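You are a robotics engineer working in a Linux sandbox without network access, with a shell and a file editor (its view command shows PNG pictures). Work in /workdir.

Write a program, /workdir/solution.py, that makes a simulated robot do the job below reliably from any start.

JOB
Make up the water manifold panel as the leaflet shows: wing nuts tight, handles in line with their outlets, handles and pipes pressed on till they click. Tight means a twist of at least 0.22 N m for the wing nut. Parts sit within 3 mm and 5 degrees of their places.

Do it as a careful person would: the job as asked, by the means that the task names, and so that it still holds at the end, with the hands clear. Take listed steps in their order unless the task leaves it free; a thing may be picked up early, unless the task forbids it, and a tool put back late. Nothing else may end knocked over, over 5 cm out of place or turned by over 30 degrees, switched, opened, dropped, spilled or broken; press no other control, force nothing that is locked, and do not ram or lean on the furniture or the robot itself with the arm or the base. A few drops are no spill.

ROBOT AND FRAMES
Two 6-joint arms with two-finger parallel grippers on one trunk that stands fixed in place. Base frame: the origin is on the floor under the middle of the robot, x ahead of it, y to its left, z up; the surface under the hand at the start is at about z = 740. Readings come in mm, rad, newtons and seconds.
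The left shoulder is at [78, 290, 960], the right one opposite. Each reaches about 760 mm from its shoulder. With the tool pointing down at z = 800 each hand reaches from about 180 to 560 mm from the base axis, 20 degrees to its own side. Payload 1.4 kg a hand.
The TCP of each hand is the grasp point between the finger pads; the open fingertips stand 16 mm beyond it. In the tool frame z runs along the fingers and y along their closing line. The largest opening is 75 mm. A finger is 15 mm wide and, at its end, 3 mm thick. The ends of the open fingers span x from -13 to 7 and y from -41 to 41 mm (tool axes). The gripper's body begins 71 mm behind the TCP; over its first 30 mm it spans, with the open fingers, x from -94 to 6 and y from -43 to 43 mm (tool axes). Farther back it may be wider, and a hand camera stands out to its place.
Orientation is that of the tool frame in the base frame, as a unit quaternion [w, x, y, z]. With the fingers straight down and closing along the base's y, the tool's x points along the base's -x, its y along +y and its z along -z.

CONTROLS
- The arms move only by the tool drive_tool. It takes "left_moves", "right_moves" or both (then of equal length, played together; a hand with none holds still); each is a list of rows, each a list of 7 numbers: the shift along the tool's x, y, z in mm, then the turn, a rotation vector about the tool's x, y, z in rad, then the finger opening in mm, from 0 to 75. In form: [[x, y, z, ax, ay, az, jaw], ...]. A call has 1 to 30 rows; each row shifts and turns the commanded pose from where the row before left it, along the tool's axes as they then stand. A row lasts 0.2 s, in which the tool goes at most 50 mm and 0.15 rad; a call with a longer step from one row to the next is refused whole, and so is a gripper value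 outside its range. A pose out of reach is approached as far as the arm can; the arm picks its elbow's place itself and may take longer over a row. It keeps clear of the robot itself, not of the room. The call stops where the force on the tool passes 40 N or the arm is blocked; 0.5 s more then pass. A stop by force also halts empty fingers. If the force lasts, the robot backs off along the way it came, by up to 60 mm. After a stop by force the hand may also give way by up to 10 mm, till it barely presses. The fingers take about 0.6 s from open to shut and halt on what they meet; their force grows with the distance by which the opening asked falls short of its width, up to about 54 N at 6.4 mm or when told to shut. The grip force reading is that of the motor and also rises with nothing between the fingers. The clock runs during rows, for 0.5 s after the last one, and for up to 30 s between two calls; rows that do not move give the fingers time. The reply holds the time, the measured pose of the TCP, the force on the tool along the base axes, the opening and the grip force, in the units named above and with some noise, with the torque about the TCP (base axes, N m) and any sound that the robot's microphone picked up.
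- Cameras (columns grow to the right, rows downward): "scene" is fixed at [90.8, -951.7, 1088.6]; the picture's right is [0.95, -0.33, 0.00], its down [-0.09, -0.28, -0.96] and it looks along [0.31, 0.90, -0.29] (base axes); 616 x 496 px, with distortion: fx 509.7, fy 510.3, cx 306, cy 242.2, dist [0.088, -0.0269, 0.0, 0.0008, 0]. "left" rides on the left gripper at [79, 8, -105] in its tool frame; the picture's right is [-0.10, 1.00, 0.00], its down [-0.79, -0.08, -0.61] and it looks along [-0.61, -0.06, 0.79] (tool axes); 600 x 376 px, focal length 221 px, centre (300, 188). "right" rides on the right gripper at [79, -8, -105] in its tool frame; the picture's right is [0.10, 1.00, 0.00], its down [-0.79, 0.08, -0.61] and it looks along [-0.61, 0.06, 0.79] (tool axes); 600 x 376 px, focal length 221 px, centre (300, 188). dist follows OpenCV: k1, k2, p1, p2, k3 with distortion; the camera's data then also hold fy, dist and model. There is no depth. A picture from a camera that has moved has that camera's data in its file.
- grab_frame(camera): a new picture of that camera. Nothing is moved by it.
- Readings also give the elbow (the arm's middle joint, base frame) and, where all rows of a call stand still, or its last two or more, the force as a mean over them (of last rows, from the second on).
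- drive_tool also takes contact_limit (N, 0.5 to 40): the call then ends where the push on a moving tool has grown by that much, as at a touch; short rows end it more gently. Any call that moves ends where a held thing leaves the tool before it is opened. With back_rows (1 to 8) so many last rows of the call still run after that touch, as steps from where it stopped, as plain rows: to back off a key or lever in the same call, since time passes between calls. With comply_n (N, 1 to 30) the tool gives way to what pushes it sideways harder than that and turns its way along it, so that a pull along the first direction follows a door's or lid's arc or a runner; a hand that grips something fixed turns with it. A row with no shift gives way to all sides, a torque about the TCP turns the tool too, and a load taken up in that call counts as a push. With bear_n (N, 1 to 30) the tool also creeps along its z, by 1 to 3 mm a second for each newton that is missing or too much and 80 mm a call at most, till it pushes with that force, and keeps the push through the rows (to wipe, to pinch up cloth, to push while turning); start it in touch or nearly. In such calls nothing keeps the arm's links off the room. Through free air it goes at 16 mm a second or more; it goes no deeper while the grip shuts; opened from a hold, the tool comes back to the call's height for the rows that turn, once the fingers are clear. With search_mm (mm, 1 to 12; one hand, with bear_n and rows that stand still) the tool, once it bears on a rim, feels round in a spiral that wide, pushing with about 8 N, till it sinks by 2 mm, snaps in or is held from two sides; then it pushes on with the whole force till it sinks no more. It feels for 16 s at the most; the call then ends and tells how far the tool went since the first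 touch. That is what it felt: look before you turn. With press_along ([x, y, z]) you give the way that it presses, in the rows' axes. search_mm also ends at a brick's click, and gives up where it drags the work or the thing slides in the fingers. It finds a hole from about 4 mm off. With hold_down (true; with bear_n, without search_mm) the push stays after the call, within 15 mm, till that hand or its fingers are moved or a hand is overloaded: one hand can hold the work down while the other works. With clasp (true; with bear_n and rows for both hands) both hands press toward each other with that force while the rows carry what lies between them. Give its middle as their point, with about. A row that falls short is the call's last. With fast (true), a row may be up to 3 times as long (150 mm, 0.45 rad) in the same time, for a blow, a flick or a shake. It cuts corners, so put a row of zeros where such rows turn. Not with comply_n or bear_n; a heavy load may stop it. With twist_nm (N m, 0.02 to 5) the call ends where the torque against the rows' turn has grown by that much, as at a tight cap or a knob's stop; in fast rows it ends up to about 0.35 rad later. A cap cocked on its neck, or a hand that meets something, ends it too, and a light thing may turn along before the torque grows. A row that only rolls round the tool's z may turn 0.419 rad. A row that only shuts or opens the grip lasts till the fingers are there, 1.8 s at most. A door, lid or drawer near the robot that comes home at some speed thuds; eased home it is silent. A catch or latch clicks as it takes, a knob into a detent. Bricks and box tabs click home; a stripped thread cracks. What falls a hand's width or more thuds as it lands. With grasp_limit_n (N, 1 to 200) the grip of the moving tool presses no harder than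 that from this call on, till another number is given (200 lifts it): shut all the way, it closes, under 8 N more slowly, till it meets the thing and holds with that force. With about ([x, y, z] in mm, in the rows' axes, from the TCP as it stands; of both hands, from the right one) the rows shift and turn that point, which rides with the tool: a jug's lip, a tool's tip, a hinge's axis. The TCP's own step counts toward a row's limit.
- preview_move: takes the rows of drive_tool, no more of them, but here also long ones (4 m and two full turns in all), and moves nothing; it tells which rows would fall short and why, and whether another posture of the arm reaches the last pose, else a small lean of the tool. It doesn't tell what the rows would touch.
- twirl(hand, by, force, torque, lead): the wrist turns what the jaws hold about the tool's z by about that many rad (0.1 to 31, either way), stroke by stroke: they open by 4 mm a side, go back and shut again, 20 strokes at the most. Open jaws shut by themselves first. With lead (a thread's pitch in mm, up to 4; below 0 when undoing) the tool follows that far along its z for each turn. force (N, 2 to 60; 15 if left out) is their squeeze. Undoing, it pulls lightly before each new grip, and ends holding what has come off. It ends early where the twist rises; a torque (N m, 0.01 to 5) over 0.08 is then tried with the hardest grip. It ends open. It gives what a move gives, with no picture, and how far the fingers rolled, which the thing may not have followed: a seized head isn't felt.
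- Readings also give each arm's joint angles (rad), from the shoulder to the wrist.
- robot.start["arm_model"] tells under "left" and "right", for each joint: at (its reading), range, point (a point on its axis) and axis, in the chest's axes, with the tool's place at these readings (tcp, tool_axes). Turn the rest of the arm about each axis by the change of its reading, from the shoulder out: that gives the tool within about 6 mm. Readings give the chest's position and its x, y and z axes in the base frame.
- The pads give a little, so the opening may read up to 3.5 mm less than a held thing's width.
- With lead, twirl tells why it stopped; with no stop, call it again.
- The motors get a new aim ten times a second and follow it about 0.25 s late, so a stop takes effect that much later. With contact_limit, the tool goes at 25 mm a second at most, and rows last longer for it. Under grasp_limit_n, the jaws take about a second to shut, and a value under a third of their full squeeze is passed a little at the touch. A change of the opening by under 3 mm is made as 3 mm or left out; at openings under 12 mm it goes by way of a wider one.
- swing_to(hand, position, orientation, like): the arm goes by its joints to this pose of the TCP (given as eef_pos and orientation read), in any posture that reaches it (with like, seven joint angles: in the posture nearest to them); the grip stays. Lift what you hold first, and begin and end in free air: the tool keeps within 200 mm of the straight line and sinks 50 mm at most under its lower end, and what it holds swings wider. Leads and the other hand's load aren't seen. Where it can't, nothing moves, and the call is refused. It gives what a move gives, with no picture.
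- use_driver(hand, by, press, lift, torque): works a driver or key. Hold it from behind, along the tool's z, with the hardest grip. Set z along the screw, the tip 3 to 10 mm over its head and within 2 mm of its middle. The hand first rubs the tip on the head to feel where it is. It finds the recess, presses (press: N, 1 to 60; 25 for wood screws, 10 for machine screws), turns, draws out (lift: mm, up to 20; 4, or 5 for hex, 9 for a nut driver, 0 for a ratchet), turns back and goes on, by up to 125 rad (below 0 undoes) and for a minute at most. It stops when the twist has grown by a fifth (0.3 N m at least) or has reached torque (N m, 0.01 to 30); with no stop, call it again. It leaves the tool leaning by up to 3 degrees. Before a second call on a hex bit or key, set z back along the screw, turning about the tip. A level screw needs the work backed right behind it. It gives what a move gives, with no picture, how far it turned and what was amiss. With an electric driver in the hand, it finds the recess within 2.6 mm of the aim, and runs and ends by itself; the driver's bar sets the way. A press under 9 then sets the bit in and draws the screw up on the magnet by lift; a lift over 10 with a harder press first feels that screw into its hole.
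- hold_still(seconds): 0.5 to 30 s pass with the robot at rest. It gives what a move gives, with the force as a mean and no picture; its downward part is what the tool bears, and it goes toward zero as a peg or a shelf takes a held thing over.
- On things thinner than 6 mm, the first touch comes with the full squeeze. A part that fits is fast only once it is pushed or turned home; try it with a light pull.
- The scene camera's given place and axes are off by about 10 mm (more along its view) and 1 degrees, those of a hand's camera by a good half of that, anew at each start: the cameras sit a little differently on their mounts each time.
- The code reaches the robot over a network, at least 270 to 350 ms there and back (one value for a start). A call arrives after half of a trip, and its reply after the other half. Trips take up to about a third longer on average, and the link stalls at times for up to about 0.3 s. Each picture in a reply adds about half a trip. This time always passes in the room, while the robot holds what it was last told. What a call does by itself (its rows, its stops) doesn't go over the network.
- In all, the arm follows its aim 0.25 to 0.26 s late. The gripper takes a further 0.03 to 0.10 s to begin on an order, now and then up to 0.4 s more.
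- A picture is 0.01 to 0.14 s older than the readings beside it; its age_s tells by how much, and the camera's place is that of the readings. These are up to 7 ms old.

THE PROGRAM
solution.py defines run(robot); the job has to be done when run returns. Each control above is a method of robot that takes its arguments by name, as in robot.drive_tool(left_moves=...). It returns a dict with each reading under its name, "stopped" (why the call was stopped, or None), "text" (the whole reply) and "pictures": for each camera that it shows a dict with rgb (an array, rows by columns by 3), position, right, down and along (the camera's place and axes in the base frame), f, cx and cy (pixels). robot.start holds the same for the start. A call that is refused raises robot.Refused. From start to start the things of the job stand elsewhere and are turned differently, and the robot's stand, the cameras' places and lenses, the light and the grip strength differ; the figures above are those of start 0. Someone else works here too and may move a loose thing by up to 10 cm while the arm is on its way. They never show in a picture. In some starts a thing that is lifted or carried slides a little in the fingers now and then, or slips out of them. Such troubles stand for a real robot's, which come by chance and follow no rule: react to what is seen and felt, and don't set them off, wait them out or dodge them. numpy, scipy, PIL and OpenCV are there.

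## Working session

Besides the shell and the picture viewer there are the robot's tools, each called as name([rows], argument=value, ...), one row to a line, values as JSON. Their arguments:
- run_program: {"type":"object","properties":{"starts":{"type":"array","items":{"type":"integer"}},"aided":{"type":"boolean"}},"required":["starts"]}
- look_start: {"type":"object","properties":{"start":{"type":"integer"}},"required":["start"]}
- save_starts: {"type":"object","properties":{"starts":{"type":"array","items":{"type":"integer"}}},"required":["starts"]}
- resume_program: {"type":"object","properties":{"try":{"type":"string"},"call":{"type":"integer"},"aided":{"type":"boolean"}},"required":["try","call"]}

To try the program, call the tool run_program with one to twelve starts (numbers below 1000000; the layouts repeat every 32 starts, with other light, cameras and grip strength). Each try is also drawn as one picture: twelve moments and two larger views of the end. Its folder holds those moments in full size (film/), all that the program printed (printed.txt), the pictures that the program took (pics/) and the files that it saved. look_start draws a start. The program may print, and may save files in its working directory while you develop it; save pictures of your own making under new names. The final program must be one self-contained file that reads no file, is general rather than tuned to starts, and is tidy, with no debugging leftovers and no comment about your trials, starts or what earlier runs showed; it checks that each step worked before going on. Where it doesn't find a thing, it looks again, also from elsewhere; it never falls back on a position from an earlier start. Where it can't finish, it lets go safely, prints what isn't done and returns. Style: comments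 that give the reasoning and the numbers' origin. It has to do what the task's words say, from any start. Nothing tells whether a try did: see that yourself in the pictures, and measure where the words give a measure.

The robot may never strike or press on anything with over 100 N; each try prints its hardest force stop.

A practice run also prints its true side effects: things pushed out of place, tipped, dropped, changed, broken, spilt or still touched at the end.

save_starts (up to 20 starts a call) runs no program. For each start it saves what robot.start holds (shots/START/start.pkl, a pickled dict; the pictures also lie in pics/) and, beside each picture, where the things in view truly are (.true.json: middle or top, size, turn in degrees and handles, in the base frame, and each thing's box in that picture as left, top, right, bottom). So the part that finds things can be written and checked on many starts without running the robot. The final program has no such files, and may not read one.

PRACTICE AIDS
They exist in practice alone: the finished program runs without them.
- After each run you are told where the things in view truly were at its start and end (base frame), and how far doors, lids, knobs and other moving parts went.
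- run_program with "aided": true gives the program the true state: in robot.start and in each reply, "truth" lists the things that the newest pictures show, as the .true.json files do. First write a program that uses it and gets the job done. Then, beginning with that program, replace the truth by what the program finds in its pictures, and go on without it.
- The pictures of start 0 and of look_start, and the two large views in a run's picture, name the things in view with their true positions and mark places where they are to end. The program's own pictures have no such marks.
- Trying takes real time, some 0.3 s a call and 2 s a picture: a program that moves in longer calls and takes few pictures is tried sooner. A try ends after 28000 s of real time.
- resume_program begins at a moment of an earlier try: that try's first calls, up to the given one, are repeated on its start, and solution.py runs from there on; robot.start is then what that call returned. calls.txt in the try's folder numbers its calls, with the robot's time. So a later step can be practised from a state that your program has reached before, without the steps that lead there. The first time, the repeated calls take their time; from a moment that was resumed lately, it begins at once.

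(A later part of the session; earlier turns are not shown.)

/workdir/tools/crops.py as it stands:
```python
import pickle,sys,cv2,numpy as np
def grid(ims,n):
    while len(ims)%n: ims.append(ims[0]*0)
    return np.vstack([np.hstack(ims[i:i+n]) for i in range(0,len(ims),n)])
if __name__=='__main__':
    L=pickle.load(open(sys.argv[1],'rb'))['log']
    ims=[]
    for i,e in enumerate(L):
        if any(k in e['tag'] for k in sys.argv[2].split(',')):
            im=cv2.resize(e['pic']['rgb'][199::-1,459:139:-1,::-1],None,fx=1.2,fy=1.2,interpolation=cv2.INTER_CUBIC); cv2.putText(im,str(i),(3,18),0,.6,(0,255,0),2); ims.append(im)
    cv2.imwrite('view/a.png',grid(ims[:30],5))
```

```bash
cd /workdir; cat tools/tr.sh; cat tools/lg.py | head -60; for s in 24 5 6 8; do echo == $s; grep -n -E "PRINT|POKE|HOME" runs/028_start$s/trace.txt | cut -c1-170 | head -60; done
```

```text
#!/bin/sh
# tr.sh run from to [width] [grep -v pattern]
awk -v a=$2 -v b=$3 '{n=substr($1,2)+0} n>=a&&n<=b' /workdir/runs/$1/trace.txt | grep -v "${5:-zzzz}" | sed 's/^\[\([0-9]*\) [0-9]*s\] */\1 /; s/  */ /g; s/true-est/te/' | cut -c1-${4:-150}
import sys,os,glob,json; os.chdir('/workdir'); sys.path.insert(0,'tools')
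for f in 'head kin solid shapes world find space arm plan work hands job'.split():
    if os.path.exists(f'src/{f}.py'): exec(compile(open(f'src/{f}.py').read(),f'src/{f}.py','exec'))
exec(open('exp/debug.py').read())
from crops import grid
def say(*a): print(*a)
class Run:
    def __init__(s,name):
        s.dir=(glob.glob(f'runs/{name}')+glob.glob(f'runs/{name}*'))[0]; s.L=pickle.load(open(s.dir+'/log.pkl','rb')); s.start=s.L['start']; s._b=None
        s.pics=[c[0] for c in s.L['calls'] if c[1]=='grab_frame']; s.files=sorted((f for f in glob.glob(s.dir+'/pics/*.png') if not os.path.basename(f).startswith('000')),key=lambda f:int(os.path.basename(f).split('_')[0]))[-len(s.pics):]
    @property
    def b(s):
        if s._b is None: s._b=globals().get('Job',Lookout)(s)
        return s._b
    def picture(s,call):
        f=s.files[s.pics.index(call)]; p=json.load(open(f[:-4]+'.json')); p['rgb']=cv2.imread(f)[...,::-1]; return p
    def view(s,i):
        e=s.L['views'][i]; import copy; restore(s.b,copy.deepcopy(e)); a=s.b.arms[e['hand']=='right']; v=View(a,s.picture(e['call'])); v.anchor(s.b.panel if s.b.tray.local is None else s.b.tray); return v
    def show(s,i,z=3,crop=(170,40,430,230),dots=True):
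        v=s.view(i); im=overlay(s.b.world,v,z,crop=crop,dots=dots); cv2.putText(im,str(i),(3,18),0,.6,(255,255,0),2); return im
def overlay(w,v,s=3,things=None,crop=None,dots=True):
    things=things or [t for t in w.things() if t.name!='palm']
    e=Edges(v,things,3); im=cv2.resize(v.rgb[...,::-1],None,fx=s,fy=s,interpolation=cv2.INTER_CUBIC)
    im=(255*(im/255)**.75).astype('u1')
    if len(e.uv) and dots:
        o,sc=e.pick(np.zeros(len(e.uv)),np.ones(len(e.uv)))
        for u,a,b in zip(e.uv,o,sc): cv2.circle(im,tuple(((u+.5)*s).astype(int)),0 if s<3 else 1,(255,0,255) if abs(a)>1 else (0,255,0) if b>.3 else (0,255,255),-1)
    if crop: im=im[int(crop[1]*s):int(crop[3]*s),int(crop[0]*s):int(crop[2]*s)]
    return im[::-1,::-1].copy()
if __name__=='__main__':
    r=Run(sys.argv[1]); I=eval(sys.argv[2]); k=eval('dict(%s)'%(sys.argv[3] if len(sys.argv)>3 else '')); n=k.pop('n',2)
    cv2.imwrite('view/a.png',grid([r.show(i,**k) for i in I],n))
== 24
201:[257 711s] PRINT Trouble: the grip on the wing nut reads 0.0 mm
247:[320 879s] PRINT Trouble: the grip on the wing nut reads 19.6 mm
258:[336 924s] PRINT Trouble: the grip on the wing nut reads 18.5 mm
263:[345 949s] PRINT Trouble: I find no way to grip the wing nut and put it in place
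274:[359 999s] PRINT Trouble: I find no way to grip the wing nut and put it in place
293:[382 1037s] PRINT Trouble: the grip on the wing nut reads 2.5 mm
366:[483 1264s] POKE right lean 15 x up 0.18
391:[497 1327s] HOME red handle [-0.  -0.   0.9] t1.8 y0.1 true-est [-0.4 -0.3 -0.9] yaw 0 tilt 0
426:[538 1418s] POKE right lean 15 x up 0.10
445:[549 1464s] HOME red handle [-0.2 -1.3  1.4] t1.7 y-2.1 true-est [ 0.6  0.5 -1.3] yaw -3 tilt 0
473:[586 1557s] PRINT Trouble: the red handle has turned out of line
504:[626 1660s] PRINT Trouble: the blue handle has turned out of line
531:[663 1733s] PRINT Trouble: the blue handle has turned out of line
553:[688 1777s] POKE right lean 9 x up -0.16
566:[697 1806s] HOME blue handle [0.2 0.1 0.4] t0.1 y2.4 true-est [ 0.4  0.3 -0.4] yaw 1 tilt 0
584:[716 1843s] POKE right lean 29 x up -0.48
599:[726 1885s] HOME red handle [ 0.  -0.   0.3] t0.3 y2.6 true-est [ 0.5 -0.5 -0.2] yaw 1 tilt 0
618:[746 1934s] POKE right lean 0 x up -0.01
635:[757 1983s] HOME blue handle [0.1 0.1 0.1] t0.2 y1.2 true-est [ 0.5 -0.7 -0. ] yaw 2 tilt 0
654:[777 2029s] POKE right lean 9 x up -0.16
669:[787 2069s] HOME blue handle [-0.  -0.3 -0. ] t0.1 y0.0 true?
694:[813 2119s] POKE right lean 42 x up -0.67
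709:[823 2168s] HOME red pipe [-0.5 -0.2  0.5] t1.1 y-2.1 true-est [-0.9 -0.4 -0.5] yaw 39 tilt 0
729:[845 2212s] POKE right lean 43 x up -0.68
748:[857 2270s] HOME red pipe [-0.4 -0.   0.5] t0.9 y1.4 true-est [-0.8  0.4 -0.6] yaw 43 tilt 0
772:[882 2323s] POKE right lean 51 x up -0.77
787:[892 2365s] HOME red pipe [-0.3 -0.   0.8] t0.7 y2.8 true-est [-0.8  0.4 -0.8] yaw 42 tilt 0
825:[934 2455s] POKE left lean 34 x up -0.56
850:[949 2524s] HOME blue pipe [-0.6  2.9 -0.3] t3.2 y0.6 true?
871:[972 2577s] POKE left lean 50 x up -0.77
888:[983 2623s] HOME blue pipe [-0.7 -0.2  0.2] t0.8 y-0.0 true?
906:[1002 2674s] POKE left lean 61 x up -0.87
921:[1012 2719s] HOME blue pipe [ 0.1 -0.  -0.4] t0.1 y-3.3 true-est [0.5 1.4 0.3] yaw -59 tilt 0
925:[1015 2725s] PRINT The panel is made up.
926:[1015 2725s] PRINT calls 1015 secs 2725 cpu 366
== 5
158:[208 566s] PRINT Trouble: I find no way to grip the clamp bar and put it in place
165:[218 600s] PRINT Trouble: the clamp bar lies otherwise than I planned for
176:[229 617s] PRINT Trouble: the grip on the clamp bar reads 8.3 mm
187:[245 695s] PRINT Trouble: I find no way to grip the clamp bar and put it in place
201:[261 777s] PRINT Trouble: the grip on the clamp bar reads 0.0 mm
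212:[279 874s] PRINT Trouble: I find no way to grip the clamp bar and put it in place
334:[434 1291s] POKE right lean 8 x up 0.05
349:[443 1331s] HOME blue handle [-0.3  0.2  1.6] t0.0 y0.1 true-est [ 0.  -0.  -1.6] yaw 1 tilt 0
373:[474 1395s] POKE right lean 9 x up 0.01
386:[482 1426s] HOME blue handle [-0.1  0.3  1.6] t0.1 y0.1 true-est [ 0.5 -0.4 -1.5] yaw 1 tilt 0
427:[531 1526s] POKE right lean 14 x up 0.16
440:[539 1554s] HOME blue handle [0.3 0.2 1.9] t0.3 y-0.5 true?
466:[572 1633s] POKE right lean 2 x up 0.02
479:[580 1664s] HOME red handle [ 0.5 -0.4  1. ] t0.2 y-0.1 true-est [-0.3  0.  -1. ] yaw -1 tilt 0
504:[612 1746s] PRINT Trouble: the red handle has turned out of line
552:[681 1894s] PRINT Trouble: the red handle has turned out of line
574:[710 1968s] PRINT Trouble: the red handle has turned out of line
602:[742 2060s] POKE right lean 1 x up 0.00
615:[751 2097s] HOME red handle [-0.  -0.3  0.1] t0.1 y2.7 true-est [-0.3 -0.5 -0. ] yaw -2 tilt 0
634:[771 2147s] POKE right lean 1 x up 0.02
645:[779 2184s] HOME red handle [-0.3 -0.6 -0. ] t1.3 y-0.8 true-est [ 0.1 -0.   0.1] yaw -1 tilt 0
666:[802 2246s] POKE right lean 41 x up -0.66
691:[817 2331s] HOME blue pipe [-0.8  0.   0.3] t0.8 y0.1 true?
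714:[842 2393s] POKE right lean 58 x up -0.85
729:[852 2433s] HOME blue pipe [-0.1 -0.1  0.2] t0.3 y1.4 true?
759:[893 2519s] POKE right lean 42 x up -0.66
782:[907 2580s] HOME blue pipe [-0.9 -0.4  0.2] t0.8 y-0.4 true-est [ 0.4  0.1 -0.2] yaw 54 tilt 0
847:[979 2800s] POKE right lean 1 x up 0.02
864:[990 2841s] HOME red pipe [-0.2 -0.  -0.2] t0.3 y0.1 true-est [-0.8 -0.5  0.2] yaw 45 tilt 0
895:[1023 2909s] POKE right lean 20 x up 0.34
912:[1034 2961s] HOME red pipe [ 0.   0.1 -0.2] t0.5 y0.4 true-est [ 0.2 -0.3  0.2] yaw 43 tilt 0
931:[1054 3013s] POKE right lean 43 x up -0.68
950:[1066 3067s] HOME red pipe [-0.7 -0.2 -0.3] t0.7 y-0.4 true-est [-1.  -0.7  0.3] yaw 1 tilt 0
954:[1068 3071s] PRINT The panel is made up.
955:[1068 3072s] PRINT calls 1068 secs 3072 cpu 475
== 6
297:[393 1308s] PRINT Trouble: the wing nut does not go onto its seat
351:[467 1473s] POKE right lean 3 x up 0.04
364:[475 1499s] HOME red handle [0.2 0.6 0.9] t0.3 y1.8 true-est [ 0.4  0.4 -0.9] yaw 2 tilt 0
399:[524 1614s] PRINT Trouble: the red handle has turned out of line
465:[624 1781s] PRINT Trouble: the red handle does not stay as I set it down
499:[677 1890s] PRINT Trouble: the blue handle has turned out of line
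527:[719 1984s] POKE right lean 2 x up 0.03
542:[728 2018s] HOME blue handle [-0.4 -0.1  1.6] t3.2 y-1.0 true?
578:[777 2135s] PRINT Trouble: the blue handle has turned out of line
600:[807 2217s] PRINT Trouble: the red handle has turned out of line
653:[887 2389s] POKE right lean 3 x up -0.02
668:[896 2418s] HOME red handle [-0.4  0.2  1.9] t2.4 y1.1 true-est [-0.3  0.5 -1.9] yaw 0 tilt 0
690:[924 2478s] POKE right lean 2 x up -0.01
703:[932 2506s] HOME blue handle [0.1 0.3 1.3] t0.4 y1.9 true-est [-0.3 -0.6 -1.3] yaw 2 tilt 0
729:[965 2590s] PRINT Trouble: the blue handle has turned out of line
755:[1001 2664s] PRINT Trouble: the red handle has turned out of line
782:[1037 2749s] POKE right lean 0 x up 0.00
797:[1046 2780s] HOME blue handle [-0.3  0.4 -0.1] t0.4 y1.3 true-est [ 0.2 -1.7  0.2] yaw 1 tilt 0
822:[1077 2841s] POKE right lean 3 x up 0.02
839:[1087 2878s] HOME red handle [-0.  -0.1  0.9] t1.4 y-0.8 true-est [-0.8 -0.1 -0.9] yaw -1 tilt 0
873:[1128 2974s] POKE right lean 6 x up 0.05
890:[1138 3018s] HOME red pipe [-0.2 -0.3  0.9] t0.1 y-1.6 true-est [-0.1  0.7 -0.9] yaw 19 tilt 0
917:[1173 3114s] POKE right lean 11 x up 0.02
930:[1181 3135s] HOME red pipe [-0.1  0.3  1.5] t0.3 y0.5 true-est [-0.3  0.3 -1.5] yaw 28 tilt 0
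964:[1223 3224s] POKE right lean 10 x up 0.12
977:[1231 3248s] HOME red pipe [0.2 0.1 1.9] t0.2 y-3.7 true-est [-0.9  0.3 -1.9] yaw 74 tilt 0
1006:[1270 3336s] POKE right lean 4 x up -0.03
1021:[1279 3366s] HOME blue pipe [-0.5 -0.2  0.9] t0.3 y-0.1 true?
1051:[1321 3479s] POKE right lean 3 x up -0.01
1070:[1332 3528s] HOME blue pipe [-0.3 -0.1  1.3] t0.3 y-1.0 true?
1100:[1373 3635s] POKE right lean 4 x up -0.06
1117:[1383 3670s] HOME blue pipe [-0.3  0.1  0.3] t0.3 y-1.3 true-est [ 0.4 -0.1 -0.3] yaw -20 tilt 0
1121:[1385 3674s] PRINT The panel is made up.
1122:[1385 3674s] PRINT calls 1385 secs 3674 cpu 451
== 8
101:[150 405s] PRINT Trouble: the clamp bar is not where I thought
276:[367 1105s] PRINT Trouble: the red handle has turned out of line
335:[460 1332s] POKE right lean 27 x up 0.21
348:[468 1370s] HOME red handle [-0.1 -0.1  1.7] t0.1 y-2.2 true-est [ 0.2  0.2 -1.7] yaw 12 tilt 0
406:[546 1560s] POKE right lean 30 x up 0.31
417:[553 1593s] HOME red handle [-0.4 -0.6  2.4] t2.0 y0.7 true-est [ 0.3  0.4 -2.4] yaw 5 tilt 0
441:[588 1671s] POKE right lean 7 x up 0.03
454:[596 1707s] HOME blue handle [0.5 0.1 1.8] t0.9 y-3.6 true-est [-0.6  0.3 -1.8] yaw -4 tilt 0
479:[634 1792s] POKE right lean 5 x up 0.03
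494:[643 1820s] HOME blue handle [0.1 0.1 1.7] t2.1 y-1.5 true?
522:[678 1911s] POKE right lean 2 x up -0.00
535:[686 1938s] HOME blue handle [-0.1 -0.1  0.5] t0.6 y1.0 true-est [-0.5  0.4 -0.5] yaw 0 tilt 0
568:[727 2034s] POKE right lean 21 x up 0.22
585:[737 2073s] HOME red handle [-0.   0.1  2.2] t1.2 y-0.8 true-est [ 0.4  1.1 -2.1] yaw -1 tilt 0
614:[774 2173s] POKE right lean 34 x up 0.20
629:[783 2212s] HOME red pipe [-0.4 -0.6  1.9] t0.5 y3.1 true-est [ 1.5  1.7 -1.9] yaw 57 tilt 0
666:[827 2343s] POKE right lean 38 x up 0.25
677:[834 2364s] HOME red pipe [-0.1  0.1  2. ] t0.2 y6.6 true-est [ 0.4  0.4 -2. ] yaw 58 tilt 0
711:[876 2486s] POKE right lean 53 x up -0.79
724:[884 2520s] HOME red pipe [-1.1 -0.3  1.7] t2.0 y2.8 true-est [-1.3  0.1 -1.7] yaw 57 tilt 0
757:[927 2616s] POKE right lean 8 x up 0.01
770:[935 2641s] HOME blue pipe [-0.2  0.6  1.1] t0.3 y0.3 true?
799:[976 2732s] POKE right lean 9 x up 0.10
810:[983 2755s] HOME blue pipe [0.1 0.3 0.7] t0.2 y-0.4 true?
840:[1025 2861s] POKE right lean 6 x up 0.01
851:[1032 2880s] HOME blue pipe [-0.2 -0.   2.4] t0.1 y-3.9 true-est [ 0.5  2.  -2.4] yaw -80 tilt 0
855:[1034 2885s] PRINT The panel is made up.
856:[1034 2885s] PRINT calls 1034 secs 2885 cpu 324
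```

```bash
cd /workdir; cat src/world.py
```

```text
# ---------------------------------------------------------------- where things are

def adjoint(T):
    """Turns a small motion (turn, shift) in T's own axes into one about the base's origin."""
    A = np.zeros((6, 6))
    A[:3, :3] = A[3:, 3:] = T[:3, :3]
    A[3:, :3] = np.cross(np.eye(3), T[:3, 3]) @ T[:3, :3]
    return A


def nudge(step):
    return pose(rot(step[:3]), step[3:])


def spread(up, yaw, tilt, level, height):
    """The covariance of a pose, from its deviations about and along an axis and across it."""
    along = np.outer(up, up)
    across = np.eye(3) - along
    return block_diag(yaw ** 2 * along + tilt ** 2 * across, height ** 2 * along + level ** 2 * across)


def scatter(cov, count):
    scale = np.sqrt(np.diag(cov).clip(1e-18))
    size, axes = np.linalg.eigh(cov / np.outer(scale, scale))
    return DICE.normal(size=(count, len(cov))) * np.sqrt(size.clip(0)) @ axes.T * scale


class Thing:
    """A rigid body whose pose is kept relative to its carrier: the room, another thing or a hand."""

    def __init__(self, world, name, shape, size=6, rough=False):
        self.world, self.name, self.shape, self.rough = world, name, shape, rough
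        self.local, self.carrier = None, None
        self.misses = 0   # in how many pictures in a row it was not where I thought
        self.slot = world.allot(self, size)

    @property
    def T(self):
        return self.local if self.carrier is None else self.carrier.T @ self.local

    def shift(self, step):
        if len(step) and self.local is not None:
            self.local = self.local @ nudge(step)

    def jacobian(self):
        J = np.zeros((6, len(self.world.P))) if self.carrier is None else self.carrier.jacobian()
        if self.slot.stop > self.slot.start:
            J[:, self.slot] = adjoint(self.T)
        return J

    def put(self, T, cov, carrier=None):
        """Starts the estimate afresh at this pose in the base frame."""
        self.carrier, self.local = carrier, T if carrier is None else inv(carrier.T) @ T
        P = self.world.P
        P[self.slot] = P[:, self.slot] = 0
        P[self.slot, self.slot] = cov

    def loosen(self, cov):
        self.world.P[self.slot, self.slot] += cov


class Ghost:
    """A shape at a pose relative to a thing, outside the filter."""
    rough = False

    def __init__(self, shape, local, carrier):
        self.shape, self.local, self.carrier = shape, local, carrier

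    @property
    def T(self):
        return self.carrier.T @ self.local


class Limb:
    """An arm as it truly stands: the readings, corrected by what its pictures have shown.

    The errors are the base's pose, each joint's zero and give under weight, a passing
    error in each joint that fades as the arm moves on, and the camera's seat."""
    BASE, ZERO, GIVE, PLAY, MOUNT = (slice(i, i + 6) for i in range(0, 30, 6))
    USUAL = np.r_[0, -0.015, 0, 0, 0, 0, np.zeros(6), 0, 0.001, 0.001, 0.008, 0.015, 0.005, np.zeros(12)]
    SIGMA = np.r_[[0.015] * 3, [6] * 3, [0.03] * 6, 0, 0.001, 0.002, 0.008, 0.01, 0.01,
                  0.0015, 0.0015, 0.0015, 0.003, 0.003, 0.003, [0.008] * 3, [5.5] * 3]
    MASSES = 1.5, 1.0, 0.5, 0.4, 0.7   # kg, upper arm to gripper, as is usual for such an arm

    def __init__(self, world, start, hand):
        self.world, self.hand = world, hand
        self.chain = Chain(start, hand)
        self.mount = inv(self.chain.home) @ camera_pose(start['pictures'][hand])
        self.slot = world.allot(self, 30)
        self.play = slice(self.slot.start + self.PLAY.start, self.slot.start + self.PLAY.stop)
        self.error = self.USUAL.copy()
        world.P[self.slot, self.slot] = np.diag(self.SIGMA ** 2)
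        self.q = self.q_seen = self.chain.at.copy()
        self.load, self._T, self.balance = 0.0, None, np.ones(3, "f4")
        self.opening = np.inf
        self.fingers, self.palm = Thing(world, 'fingers', None, 0), Thing(world, 'palm', palm_shape(), 0, rough=True)
        for part in self.fingers, self.palm:
            part.carrier, part.local = self, np.eye(4)
        self.set(self.q, start[hand + '_opening'])

    def set(self, q, opening=None):
        self.q, self._T = np.array(q), None
        if opening is not None and abs(opening - self.opening) > 0.05:
            self.opening, self.fingers.shape = opening, fingers_shape(max(opening, 0))

    def shift(self, step):
        self.error, self._T = self.error + step, None

    def _joints(self, q):
        F = np.array(self.chain.frames(q))
        points = np.einsum('jab,jb->ja', F[:, :3, :3], self.chain.point) + F[:, :3, 3]
        return points, np.einsum('jab,jb->ja', F[:, :3, :3], self.chain.axis), F[-1] @ self.chain.home

    def _torques(self, q):
        """What gravity puts on each joint, in N m."""
        p, axes, T = self._joints(q)
        centres = np.array([(p[1] + p[2]) / 2, (p[2] + p[3]) / 2, p[4], p[5], carry(T, np.array([[-40, 0, -95]]))[0], T[:3, 3]])
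        weight = np.array([*self.MASSES, self.load])[:, None] * -9.81e-3 * UP
        return np.array([np.cross(centres[max(j - 1, 0):] - p[j], weight[max(j - 1, 0):]).sum(0) @ axes[j] for j in range(6)])

    def _bend(self, q):
        return self.error[self.ZERO] + self.error[self.PLAY] + self.error[self.GIVE] * self._torques(q)

    def _base(self):
        foot = pose(None, self.chain.point[0])
        return foot @ nudge(self.error[self.BASE]) @ inv(foot)

    def true(self, q):
        return self._base() @ self.chain.fk(q + self._bend(q))

    def reading(self, T):
        """The joint readings at which the tool truly has this pose."""
        true = self.chain.ik(inv(self._base()) @ T)[0]
        return true - self._bend(true - self._bend(true))

    def room(self, T):
        """How far from the joints' limits these true poses are, in rad."""
        true, _ = self.chain.ik(inv(self._base()) @ T)
        q = true - self._bend(self.q)
        limits = np.minimum(q - self.chain.lo, self.chain.hi - q).min(-1)
        # A nearly straight elbow cannot be placed finely, and what reach is left goes with the square of its bend.
        return np.minimum(limits, ((q[..., 2] - self.chain.zero[2]) ** 2 - 0.38 ** 2) / 2)

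    @property
    def T(self):
        if self._T is None:
            self._T = self.true(self.q)
        return self._T

    @property
    def lens(self):
        return self.mount @ nudge(self.error[self.MOUNT])

    @property
    def camera(self):
        return self.T @ self.lens

    def jacobian(self, camera=False):
        p, axes, _ = self._joints(self.q + self._bend(self.q))
        joints = adjoint(self._base()) @ np.hstack([axes, np.cross(p, axes)]).T
        J = np.zeros((6, len(self.world.P)))
        J[:, self.slot] = np.hstack([adjoint(self._base() @ pose(None, self.chain.point[0])), joints,
                                     joints * self._torques(self.q), joints, adjoint(self.camera) * camera])
        return J

    def loosen(self, times):
        self.world.P[self.play, self.play] += np.diag((times * self.SIGMA[self.PLAY]) ** 2)

    def age(self):
        """Lets the passing error fade by the way that the arm has gone since the last picture."""
        keep = 0.95 * np.exp(-np.linalg.norm(self.q - self.q_seen) / 0.5)
        self.q_seen = self.q.copy()
        self.world.P[self.play] *= keep
        self.world.P[:, self.play] *= keep
        self.loosen(np.sqrt(1 - keep ** 2))
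        self.error[self.PLAY] *= keep
        self._T = None


def camera_pose(picture):
    axes = np.array([picture['right'], picture['down'], picture['along']]).T
    return pose(Rot.from_matrix(axes).as_matrix(), picture['position'])


# The tint of each stuff (red against green, yellow against blue) and how far it strays.
TINTS = {RED: (0.35, 0.23, 0.13, 0.13), BLUE: (-0.09, -0.28, 0.06, 0.11), WOOD: (0.08, 0.17, 0.04, 0.055),
         MAT: (-0.01, 0.035, 0.03, 0.05), GREY: (0.02, 0.045, 0.035, 0.05), STEEL: (0.03, 0.05, 0.06, 0.09),
         BRASS: (0.12, 0.32, 0.09, 0.12), BLACK: (0.015, 0.04, 0.04, 0.055), HAND: (0.01, 0.01, 0.09, 0.12)}


def tint(rgb):
    r, g, b = np.moveaxis(np.asarray(rgb, 'f4'), -1, 0)
    total = r + g + b + 12   # the 12 calms the grain in the darkest pixels
    return np.stack([(r - g) / total, (r + g - 2 * b) / total / 3 ** 0.5], -1)


def gloom(rgb):
    """From 0 to 1: how far a pixel may be black stuff whatever its tint, as that mirrors what is near."""
    return 1 / (1 + (rgb.sum(-1, keepdims=True) / 150) ** 2)


class View:
    """One picture of a hand's camera."""

    def __init__(self, limb, picture):
        self.limb, self.rgb = limb, np.ascontiguousarray(picture['rgb'][..., :3])
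        self.f = picture['f']
        self.centre = np.array([picture['cx'], picture['cy']]) - 0.5   # pixel centres lie on whole numbers
        self.size = np.array(self.rgb.shape[1::-1])
        self.q = limb.chain.ik(camera_pose(picture) @ inv(limb.mount))[0]
        self.report = {}   # for each thing the share of its edges that were matched, and their length

    @property
    def floats(self):
        return self.rgb.astype('f4')

    def anchor(self, thing):
        """Keeps the camera's pose relative to a thing, so that it follows later corrections."""
        self.ground, self.local = thing, inv(thing.T) @ self.limb.camera
        self.fingers = [Ghost(part.shape, inv(thing.T) @ part.T, thing) for part in (self.limb.fingers, self.limb.palm)]

    @property
    def camera(self):
        return self.ground.T @ self.local

    def share(self, *things):
        """The matched share of these things' edges, or None where too little of them is in sight."""
        seen = np.array([self.report[t] for t in things if t in self.report]).reshape(-1, 2)
        return np.average(seen[:, 0], weights=seen[:, 1]) if seen[:, 1].sum() > 25 else None

    def project(self, p):
        return p[..., :2] / np.maximum(p[..., 2:], 1) * self.f + self.centre

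    def rays(self, uv):
        return unit(np.concatenate([(uv - self.centre) / self.f, np.ones(uv.shape[:-1] + (1,))], -1))

    def inside(self, uv, margin=2):
        return ((uv >= margin) & (uv <= self.size - 1 - margin)).all(-1)


def cast(things, eye, rays):
    """Distance, stuff, normal and index of the thing that each ray meets first."""
    depth, stuff = np.full(len(rays), np.inf), np.zeros(len(rays), int)
    normal, which = np.zeros_like(rays), np.full(len(rays), -1)
    for k, thing in enumerate(things):
        T = thing.T
        d, s, n = thing.shape.cast((eye - T[:3, 3]) @ T[:3, :3], rays @ T[:3, :3])
        first = d < depth
        depth[first], stuff[first], normal[first], which[first] = d[first], s[first], n[first] @ T[:3, :3].T, k
    return depth, stuff, normal, which


class Edges:
    """The things' edges as a camera should see them, and the edges near them in its picture."""

    def __init__(self, view, things, reach):
        C, scenery = view.limb.camera, things + [t for t in view.limb.world.things() if t not in things]
        found = []
        for k, thing in enumerate(things):
            M = inv(C) @ thing.T
            e = thing.shape.edges[thing.shape.outline(inv(M)[:3, 3])]
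            p = carry(M, e[:, 0])
            uv = view.project(p)
            run = view.project(p + e[:, 1] @ M[:3, :3].T) - uv
            found.append(np.c_[np.full(len(p), k), p, uv, run][(p[:, 2] > 25) & view.inside(uv, 3)])
        a = np.vstack(found)
        length = np.linalg.norm(a[:, 6:], axis=1) + 1e-9
        n = a[:, [7, 6]] * [1, -1] / length[:, None]
        uv = a[:, 4:6]
        rays = view.rays(np.vstack([uv, uv - 0.9 * n, uv + 0.9 * n])) @ C[:3, :3].T
        depth, stuff, normal, which = cast(scenery, C[:3, 3], rays)
        stuff, normal, which = stuff.reshape(3, -1), normal.reshape(3, -1, 3), which.reshape(3, -1)
        border = stuff[1] != stuff[2]
        crease = ~border & ((normal[1] * normal[2]).sum(1) < 0.5) & (stuff[1] != HAND)
        keep = (depth[:len(a)] > np.linalg.norm(a[:, 1:4], axis=1) - 0.5) & (border | crease)
        keep &= (which[1:] == a[:, 0]).any(0) & ~np.array([t.rough for t in scenery] + [False])[which[1:]].any(0)
        self.which, self.uv, self.n = a[keep, 0].astype(int), uv[keep], n[keep]
        # Neighbours closer than 2.5 pixels tell the same. Creases are rounded and count less, but for
        # the black bars': those are their clearest edges, and easily taken for their outline.
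        self.stuff, self.sharp = stuff[1:, keep], (border | (stuff[1] == BLACK))[keep]
        self.weight = np.minimum(length[keep] / 2.5, 1) * np.where(self.sharp, 1, 0.2)
        p = a[keep, 1:4]
        pull = np.c_[self.n, -(self.n * p[:, :2]).sum(1) / p[:, 2]] * view.f / p[:, 2:] @ C[:3, :3].T
        self.points = carry(C, p)
        self.J = np.c_[np.cross(self.points, pull), pull]   # pixels across the edge for a motion about the origin
        if len(p):
            self._search(view, reach)

    def _search(self, view, reach):
        t = np.arange(-np.ceil(reach) - 3, np.ceil(reach) + 3.1, 0.5)
        at = (self.uv[:, None] + self.n[:, None] * t[:, None]).astype('f4')
        line = cv2.remap(view.floats, at, None, cv2.INTER_CUBIC, borderMode=cv2.BORDER_REPLICATE).clip(0)
        slope = np.linalg.norm(gaussian_filter1d(line, 1.3, 1, order=1), axis=2) * 2
        smooth = gaussian_filter1d(line, 1.3, 1)
        tints = tint(smooth * view.limb.balance)
        left, mid, right = slope[:, 4:-6], slope[:, 5:-5], slope[:, 6:-4]
        self.offset = t[5:-5] + (0.25 * (left - right) / np.minimum(left + right - 2 * mid, -1e-3)).clip(-0.3, 0.3)
        # An edge counts by its contrast, and by how well the colours 2 pixels to either side suit the model.
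        faint = 2.5 + 0.025 * smooth[:, 5:-5].sum(2)
        self.score = ((mid >= left) & (mid > right)) * mid ** 2 / (mid ** 2 + faint ** 2)
        table = np.array([TINTS.get(s, (0, 0, 9, 9)) for s in range(HAND + 1)], 'f4')
        sides, usual = (tints[:, 1:-9], tints[:, 9:-1]), table[self.stuff][:, :, None]
        wanted = (usual[1] - usual[0])[..., :2] * (usual[..., 2:] < 1).all(0)
        size = (wanted ** 2).sum(2) + 1e-9
        dark = gloom(smooth)
        for seen, own, toward, stuff, dim in zip(sides, usual, (wanted, -wanted), self.stuff, (dark[:, 1:-9], dark[:, 9:-1])):
            off = (seen - own[..., :2]) * (1 - dim * (stuff == BLACK)[:, None, None])
            off -= toward * ((off * toward).sum(2) / size).clip(0, 0.35)[..., None]   # colour bleeds over an edge
            self.score *= (0.08 + np.exp(-0.5 * ((off / own[..., 2:]) ** 2).sum(2))).clip(0, 0.5) / 0.5
        darker = (self.stuff[0] == HAND) * 1. - (self.stuff[1] == HAND)   # the fingers are darker than most things
        self.score *= np.where(darker[:, None] * (smooth[:, 9:-1] - smooth[:, 1:-9]).sum(2) < 0, 0.3, 1)
        share = ((sides[1] - sides[0]) * wanted).sum(2) / size
        self.score *= np.where(size > 0.01, (share * 3.5).clip(0.03, 1), 1)

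    def pick(self, expected, width):
        """Each sample's best edge within about this width of where it is expected, and its score."""
        vote = self.score * np.exp(-0.5 * ((self.offset - expected[:, None]) / width[:, None]) ** 2)
        best = np.arange(len(vote)), vote.argmax(1)
        return self.offset[best], self.score[best]

    def trial(self, rows, mean, cov, doubt):
        """The motion that puts most samples on edges, by ever narrower random trials, and that share."""
        J, middle = self.J[rows], self.score.shape[1] // 2
        x, width = mean + scatter(cov, int(min(500 * doubt, 5000))), min(0.6 * doubt, 3.5)
        while True:
            table = gaussian_filter1d(maximum_filter1d(self.score[rows], 2 * int(width * 1.3) + 1, 1), width, 1)
            table[:, [0, -1]] = 0
            at = np.rint(2 * x @ J.T + middle).astype(int).clip(0, 2 * middle)
            share = table[np.arange(len(J)), at] @ self.weight[rows] / self.weight[rows].sum()
            x = x[np.argsort(-share)[:50]]
            if width < 0.9:
                return x[0], share.max()
            near = np.linalg.solve(np.eye(6) + cov @ J.T @ J * 6 / len(J) / width ** 2, cov)
            x, width = np.vstack([x, np.repeat(x, 30, 0) + scatter(near, 1500)]), width * 0.75


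class World:
    """One Kalman filter over the errors of both arms and the poses of all things."""

    def __init__(self):
        self.P, self.members = np.zeros((0, 0)), []

    def allot(self, member, size):
        self.members.append(member)
        self.P = np.pad(self.P, (0, size))
        return slice(len(self.P) - size, len(self.P))

    def things(self):
        return [m for m in self.members if isinstance(m, Thing) and m.local is not None]

    def shift(self, step):
        for member in self.members:
            member.shift(step[member.slot])

    def save(self):
        return self.P.copy(), [m.error.copy() if isinstance(m, Limb) else m.local for m in self.members]

    def restore(self, saved):
        self.P = saved[0].copy()
        for member, state in zip(self.members, saved[1]):
            if isinstance(member, Limb):
                member.shift(state - member.error)
            else:
                member.local = state

    def _solve(self, H, b):
        used = np.nonzero(H.any(0))[0]
        gain = self.P[:, used] @ np.linalg.inv(np.eye(len(used)) + H[np.ix_(used, used)] @ self.P[np.ix_(used, used)])
        return gain @ b[used], gain @ H[np.ix_(used, used)] @ self.P[used]

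    def measure(self, J, miss, sigma):
        """A plain update: rows J of the state miss what was measured by so much."""
        step, gained = self._solve(J.T @ J / sigma ** 2, J.T @ miss / sigma ** 2)
        self.shift(step)
        self.P -= (gained + gained.T) / 2

    def _guess(self, edges, groups):
        """A first estimate for the fit: the things are tried in turn, the largest first."""
        P, estimate = self.P.copy(), np.zeros(len(self.P))
        for thing, rows, A in sorted(groups, key=lambda group: -edges.weight[group[1]].sum()):
            rows = np.nonzero(rows & edges.sharp)[0]
            rows = rows[::len(rows) // 150 + 1]
            mean, cov, J = A @ estimate, A @ P @ A.T, edges.J[rows]
            doubt = np.sqrt(((J @ cov) * J).sum() / max(len(rows), 1))
            if doubt > 0.8 and len(rows) > 12:
                motion, share = edges.trial(rows, mean, cov, doubt)
                if share > 0.3:
                    H = 12 * J.T @ J / len(rows)
                    gain = P @ A.T @ np.linalg.solve(H @ cov + np.eye(6), H)
                    estimate, P = estimate + gain @ (motion - mean), P - gain @ A @ P
        return estimate

    def fit(self, view, things, rounds=2, reach=18):
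        """Fits the things' edges to a picture; returns each one's matched share and edge length."""
        limb = view.limb
        total, gained, width, report = np.zeros(len(self.P)), 0 * self.P, 3.5, {}
        for turn in range(rounds):
            edges = Edges(view, things, 3 if turn else reach)
            if not len(edges.uv):
                break
            lens = limb.jacobian(camera=True)
            groups = [(things[k], edges.which == k, things[k].jacobian() - lens) for k in np.unique(edges.which)]
            estimate = total if turn else self._guess(edges, groups)
            doubt, expected = np.zeros((2, len(edges.uv)))
            for thing, rows, A in groups:
                doubt[rows] = ((edges.J[rows] @ (A @ self.P @ A.T)) * edges.J[rows]).sum(1)
                expected[rows] = edges.J[rows] @ (A @ (estimate - total))
            doubt = 1 + 2 * np.sqrt(doubt.clip(0))
            for _ in range(4):
                near = np.minimum(doubt, width)
                offset, score = edges.pick(expected, near)
                weight = edges.weight * score / (1 + (2 * (offset - expected) / near) ** 2) ** 2 / 0.5 ** 2
                weight *= edges.sharp | (near < 2)
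                H, b = np.zeros_like(self.P), np.zeros(len(self.P))
                for thing, rows, A in groups:
                    JW = edges.J[rows].T * weight[rows]
                    info = JW @ edges.J[rows]
                    soft = np.linalg.inv(np.eye(6) + info @ self._shared(edges.points[rows], view))
                    H += A.T @ soft @ info @ A
                    b += A.T @ soft @ JW @ offset[rows]
                estimate, gained = self._solve(H, b + H @ total)
                for thing, rows, A in groups:
                    expected[rows] = edges.J[rows] @ (A @ (estimate - total))
                width = max(width * 0.85, 1.2)
            self.shift(estimate - total)
            total = estimate
            offset, score = edges.pick(expected, np.ones(len(expected)))
            good = np.minimum(score * 2, 1) * (abs(offset - expected) < 1)
            report = {thing: (np.average(good[rows], weights=edges.weight[rows]), edges.weight[rows].sum() * 2.5)
                      for thing, rows, A in groups}
        self.P -= (gained + gained.T) / 2
        return report

    def even_out(self, view):
        """Sets the camera's white balance so that the mat has its usual tint."""
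        uv = np.mgrid[10:view.size[0]:12, 5:view.size[1]:12].reshape(2, -1).T
        C = view.limb.camera
        mat = uv[cast(self.things(), C[:3, 3], view.rays(uv) @ C[:3, :3].T)[1] == MAT]
        if len(mat) > 40:
            rgb = view.floats[mat[:, 1], mat[:, 0]] + 4
            gains = np.array([0.34, 0.35, 0.31]) / np.median(rgb / rgb.sum(1, keepdims=True), 0)
            view.limb.balance += 0.4 * (gains.clip(0.85, 1.15) - view.limb.balance).astype('f4')

    @staticmethod
    def _shared(points, view):
        """The error that all edges of a thing share in one picture (blur, light, my models): 0.25 pixel."""
        middle = points.mean(0)
        sight = middle - view.limb.camera[:3, 3]
        mm = 0.25 * np.linalg.norm(sight) / view.f
        size = points.std(0).sum() * 1.5 + 3
        A = adjoint(pose(None, middle))
        deep = max(mm * np.linalg.norm(sight) / size, mm)
        return A @ spread(unit(sight), 0.5 * mm / size, mm / size, mm, deep) @ A.T
```

```bash
cd /workdir; sh tools/tr.sh 028_start8 340 470 170; ls runs/028_start8/pics | wc -l
```

```text
340 settle r [-0.6 -0.6 -1. 0. -0. 0.1] lead [ 1. 2. -9. 8. 2. 2.]
341 settle r [-2.2 -0.3 -2. -0.1 0.2 0.3] lead [ -0. 4. -15. 7. 3. 4.]
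342 settle r [-0.3 -0.1 0.2 0.1 -0.1 0.2] lead [ 1. 4. -8. 7. 4. 4.]
343 down [-1.1 -0.2 9.8] t0.4 y0.3 push 0 F [-6.5, -1.8, 0.6] 
344 down [2. 0.9 9.9] t0.8 y0.3 push 0 F [-9.6, -2.4, 0.0] 
345 down [ 1.5 -0.1 10.1] t1.0 y0.2 push 3 F [2.1, 1.0, 3.9] 
346 down [ 1.6 -0.3 9.7] t1.0 y0.2 push 6 F [4.1, 2.2, 8.0] 
348 down [-1.5 -1.6 15.1] t0.2 y0.3 push 0 F [-3.6, -1.5, -0.9] 
349 look 89 r pan 0.74 redhan 0.65 [-1.3 -0.8 15.2] t0.2 y0.5 te [-4.5 0.8 1.9] yaw 2 tilt 4
350 settle r [ 1.1 0.5 1.2 -0.1 -0.4 0.4] lead [-0. 3. -4. 10. 1. 7.]
351 settle r [ 1. 0.5 1. -0.1 -0.3 0.2] lead [-1. 0. -0. 5. -1. 5.]
352 settle r [-0.1 0.1 -0.1 -0.1 -0.2 0.4] lead [-0. 3. -9. 10. 2. 6.]
353 down [ 2.7 -0.4 10.4] t0.7 y0.3 push 0 F [-7.3, -1.8, 0.4] 
354 down [ 3.8 -0.4 8.7] t0.8 y0.4 push 0 F [-1.0, -0.2, 0.3] 
355 down [ 3.5 -1.4 7.6] t1.1 y0.2 push 3 F [-0.4, 0.2, 0.3] 
357 look 90 r pan 0.52 redhan 0.57 [ 4.5 -0.6 7.1] t1.2 y0.4 te [-4.1 0.6 2. ] yaw 2 tilt 3
358 press [3. 1.5 4. ] t0.9 y0.6 push 0 F [-0.17, -0.29, 1.39] 
359 press [3. 0.8 3.5] t0.9 y0.5 push 4 F [1.67, 0.4, 2.91] 
363 look 91 r pan 0.81 redhan 0.75 te [-0.9 0.1 0.5] yaw 0 tilt 0
367 look 92 r pan 0.89 redhan 0.78 te [-0.7 0.1 0.5] yaw 0 tilt 0
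367 PRINT Trouble: the red handle has turned out of line
367 STEP fit_handle red handle
369 ROUTE red handle [ 362. -195. 749.] tilt 179 cost 26.4 right w 16.0 d 10 lean [1. 0.] goal None [ 460. -286. 772.] 3s
373 look 93 r pan 0.85 redhan 0.95 te [ 1.2 0.2 -0.1] yaw -58 tilt 180
374 settle r [ 0.1 0.1 1. 0. -0. 0.1] lead [-0. 2. 1. -3. 1. 1.]
375 look 94 r pan 0.83 redhan 0.91 te [ 1.3 0.2 -0.1] yaw -58 tilt 180
376 settle r [-0.2 0.9 0.3 -0. -0.1 0.2] lead [-3. 1. -0. 1. -1. 1.]
377 grip [-0.2 0.9 0.3 -0. -0.1 0.2] 14.6
379 look 95 r pan 0.84 redhan 0.84 te [ 1.5 -0.2 -0.9] yaw -58 tilt 180
382 look 96 r pan 0.87 redhan 0.79 te [ 0.6 0.3 -0.1] yaw -3 tilt 179
383 down [ 1. 0.4 0. -0. -0.5 0. ] push 0 F [1.8, 0.0, 1.1] 
386 look 97 r pan 0.86 redhan 0.81 te [0.5 0. 0.3] yaw -3 tilt 180
386 ROUTE red handle [ 460. -287. 763.] tilt 180 cost 21.3 right w 39.6 d 10 lean [30. 45.] goal None [414. 84. 768.] 3s
389 look 98 r pan 0.83 redhan 0.92 te [ 0.6 -0.2 0.2] yaw -3 tilt 180
390 settle r [ 0.1 -1.7 0.2 -0.6 0.1 0. ] lead [ 1. 2. 2. -2. -10. -1.]
391 look 99 r pan 0.93 redhan 0.82 te [ 0.5 -0.2 -0.1] yaw -3 tilt 180
392 settle r [-1.5 -0.8 -0.3 -0.3 0.2 0.1] lead [ 1. 2. -3. -2. -6. 2.]
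393 settle r [-0.8 0.2 -0.4 -0.1 -0. 0. ] lead [-1. 3. -7. 6. -2. -1.]
394 grip [-0.8 0.2 -0.4 -0.1 -0. 0. ] 39.3
396 look 100 r pan 0.81 redhan 0.85 te [ 0.3 -0. -0.1] yaw -3 tilt 180
399 look 101 r pan 0.65 bluhan 0.37 redhan 0.65 te [ 0.5 -0.4 -0.2] yaw -36 tilt 106
400 down [-1.8 -0.3 -0.2 -0.3 0.3 0.1] push 0 F [-4.0, -3.2, 0.9] 
403 look 102 r pan 0.82 blupip 0.29 redhan 0.80 te [-0.4 -1.6 -0.4] yaw -34 tilt 87
403 ROUTE red handle [416. 89. 762.] tilt 87 cost 13.5 left w 39.6 d 10 lean [17. 52.] goal None [416. 93. 758.] 3s
408 look 103 l pan 0.79 redhan 0.70 te [-0.1 -0.7 -0.6] yaw -34 tilt 87
409 settle l [-2.3 -0. -1.1 -0. 0.3 -0.1] lead [-1. 0. -7. 1. 2. 1.]
410 look 104 l pan 0.77 redhan 0.76 te [-0.1 -0.6 -0.7] yaw -34 tilt 87
411 settle l [ 0.1 0.4 -0.2 0.1 -0.3 -0.1] lead [-0. 4. -6. 7. -3. 1.]
412 grip [ 0.1 0.4 -0.2 0.1 -0.3 -0.1] 39.0
414 look 105 l pan 0.70 redhan 0.76 te [-0.5 -0.6 -1.2] yaw -28 tilt 87
417 look 106 l pan 0.83 redhan 0.56 te [ 1.3 -1.7 -0.8] yaw 56 tilt 19
418 down [-0.7 -0. -0.4 0.1 0. -0.1] push 0 F [-1.3, 0.2, -2.0] 
421 look 107 l pan 0.80 redhan 0.76 te [ 0. -1.4 0.4] yaw 56 tilt 0
421 ROUTE red handle [416. 91. 762.] tilt 1 cost 5.9 right w 16.0 d 10 lean [39. 40.] goal 0 [615. -80. 811.] 1s
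426 look 108 r pan 0.84 redhan 0.68 te [-0. -1.7 0.3] yaw 56 tilt 0
427 settle r [-1.6 -1.5 -0.5 -0.3 0.2 0.3] lead [-0. 2. -5. -4. 1. 5.]
428 look 109 r pan 0.78 redhan 0.76 te [-0.2 -1.9 0.3] yaw 56 tilt 0
429 settle r [-0.1 0.5 0.9 -0.1 -0. 0. ] lead [-1. 1. 2. -4. -2. -0.]
430 grip [-0.1 0.5 0.9 -0.1 -0. 0. ] 15.1
432 look 110 r pan 0.84 redhan 0.57 te [-0.6 -2.1 0.9] yaw 56 tilt 0
435 look 111 r pan 0.71 redhan 0.38 redhan 0.61 [ 1.2 2.1 39.6] t1.0 y1.1 te [-1.9 0. 0.4] yaw 2 tilt 1
436 settle r [-0.3 -0.2 1. -0.1 0.1 -0.1] lead [-1. 1. 1. -4. -2. -1.]
437 look 112 r pan 0.76 redhan 0.40 redhan 0.52 [ 0.3 -0.9 23.1] t0.2 y-0.5 te [-1.2 -0.1 0.9] yaw 1 tilt 1
438 settle r [-2. -1.4 -2.4 -0.3 0.2 -0.2] lead [ -1. 3. -14. 5. -6. -2.]
439 settle r [ 1.1 0.2 1.7 0. -0.3 -0.1] lead [-1. 1. 0. 4. -3. -1.]
440 settle r [-0.6 0.2 -0.9 -0.2 0.1 0.1] lead [-1. -1. -1. -1. -2. 1.]
441 look 113 r pan 0.68 redhan 0.42 redhan 0.53 [ 0. -1.1 14.8] t0.2 y-0.4 te [-0.9 0.1 0.2] yaw 1 tilt 0
442 down [ 0.4 -0.7 9.1] t0.3 y-0.0 push 0 F [6.5, 3.1, 2.7] 
443 down [ 0.7 -1.1 8.6] t0.4 y0.1 push 0 F [-8.8, -3.4, 2.7] 
444 down [ 0.1 -0.7 4.8] t0.1 y-0.0 push 3 F [-1.4, -0.2, 0.7] 
446 look 114 r pan 0.67 redhan 0.33 redhan 0.41 [ 1.1 -0.4 6.4] t0.1 y0.2 te [-1. 0.5 0.7] yaw 2 tilt 0
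447 press [-0.1 -0.5 2.3] t0.3 y0.1 push 0 F [-3.68, -1.42, 1.8] 
448 press [0.6 0.3 1.6] t0.2 y0.2 push 4 F [0.14, 0.09, 3.94] 
452 look 115 r pan 0.74 redhan 0.46 te [0. 0.2 0.4] yaw 3 tilt 0
456 look 116 r pan 0.87 redhan 0.67 te [0.1 0.2 0.3] yaw 3 tilt 0
457 settle r [-2.5 -1.5 -2.2 -0.2 0.4 0. ] lead [ 1. 4. -14. 2. -1. 2.]
458 settle r [-2.2 -1.1 -2.4 -0.2 0.3 0. ] lead [ 1. 4. -15. 5. -0. 2.]
459 settle r [-1.3 -1.6 -1.8 -0.3 0.2 0.1] lead [ 1. 3. -10. 3. -3. 4.]
460 settle r [ 0.3 -0. -0.3 -0.1 0. -0. ] lead [-1. -2. 3. -2. -2. 0.]
460 POKE right lean 27 x up 0.21
461 press [ 0.2 -0. 3. 0. -0.2 -0.1] push 0 F [2.09, 0.11, 3.85] 
461 at [ 0.3 -0. 0.7]
462 press [ 1.5 0.4 1.4 0.3 -0.4 0.1] push 7 F [1.26, 0.09, 8.78] 
462 at [1.7 0.6 0.7]
463 press [ 0.6 1.4 1.3 0.7 -0.3 0.3] push 14 F [-6.97, -2.35, 14.24] 
463 at [0.7 1.8 0.5]
464 press [-0.1 2.1 0.8 0.9 -0.1 0.5] push 21 F [-5.98, -1.98, 21.17] 
464 at [-0.1 2.6 -0.2]
465 9 {} [605.7, -104.9, 825.1] F [-1.83, -0.68, 24.61] M [-0.15, -0.37, -0.08] o 0.0 ['heard: snap']
465 press [-2.8 2.1 -4.4 1.2 0.8 0.6] push 28 F [-1.83, -0.68, 24.61] snap
465 at [-3.3 2.8 -6.2]
468 look 117 r pan 0.81 redhan 0.45 te [ 0.2 0.2 -1.7] yaw 12 tilt 0
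468 HOME red handle [-0.1 -0.1 1.7] t0.1 y-2.2 te [ 0.2 0.2 -1.7] yaw 12 tilt 0
468 MARK 08
468 STEP fit_handle red handle
468 ROUTE red handle [ 368. -355. 747.] tilt 88 cost 21.2 right w 17.0 d 10 lean [4. 3.] goal None [ 459. -280. 762.] 2s
498
```

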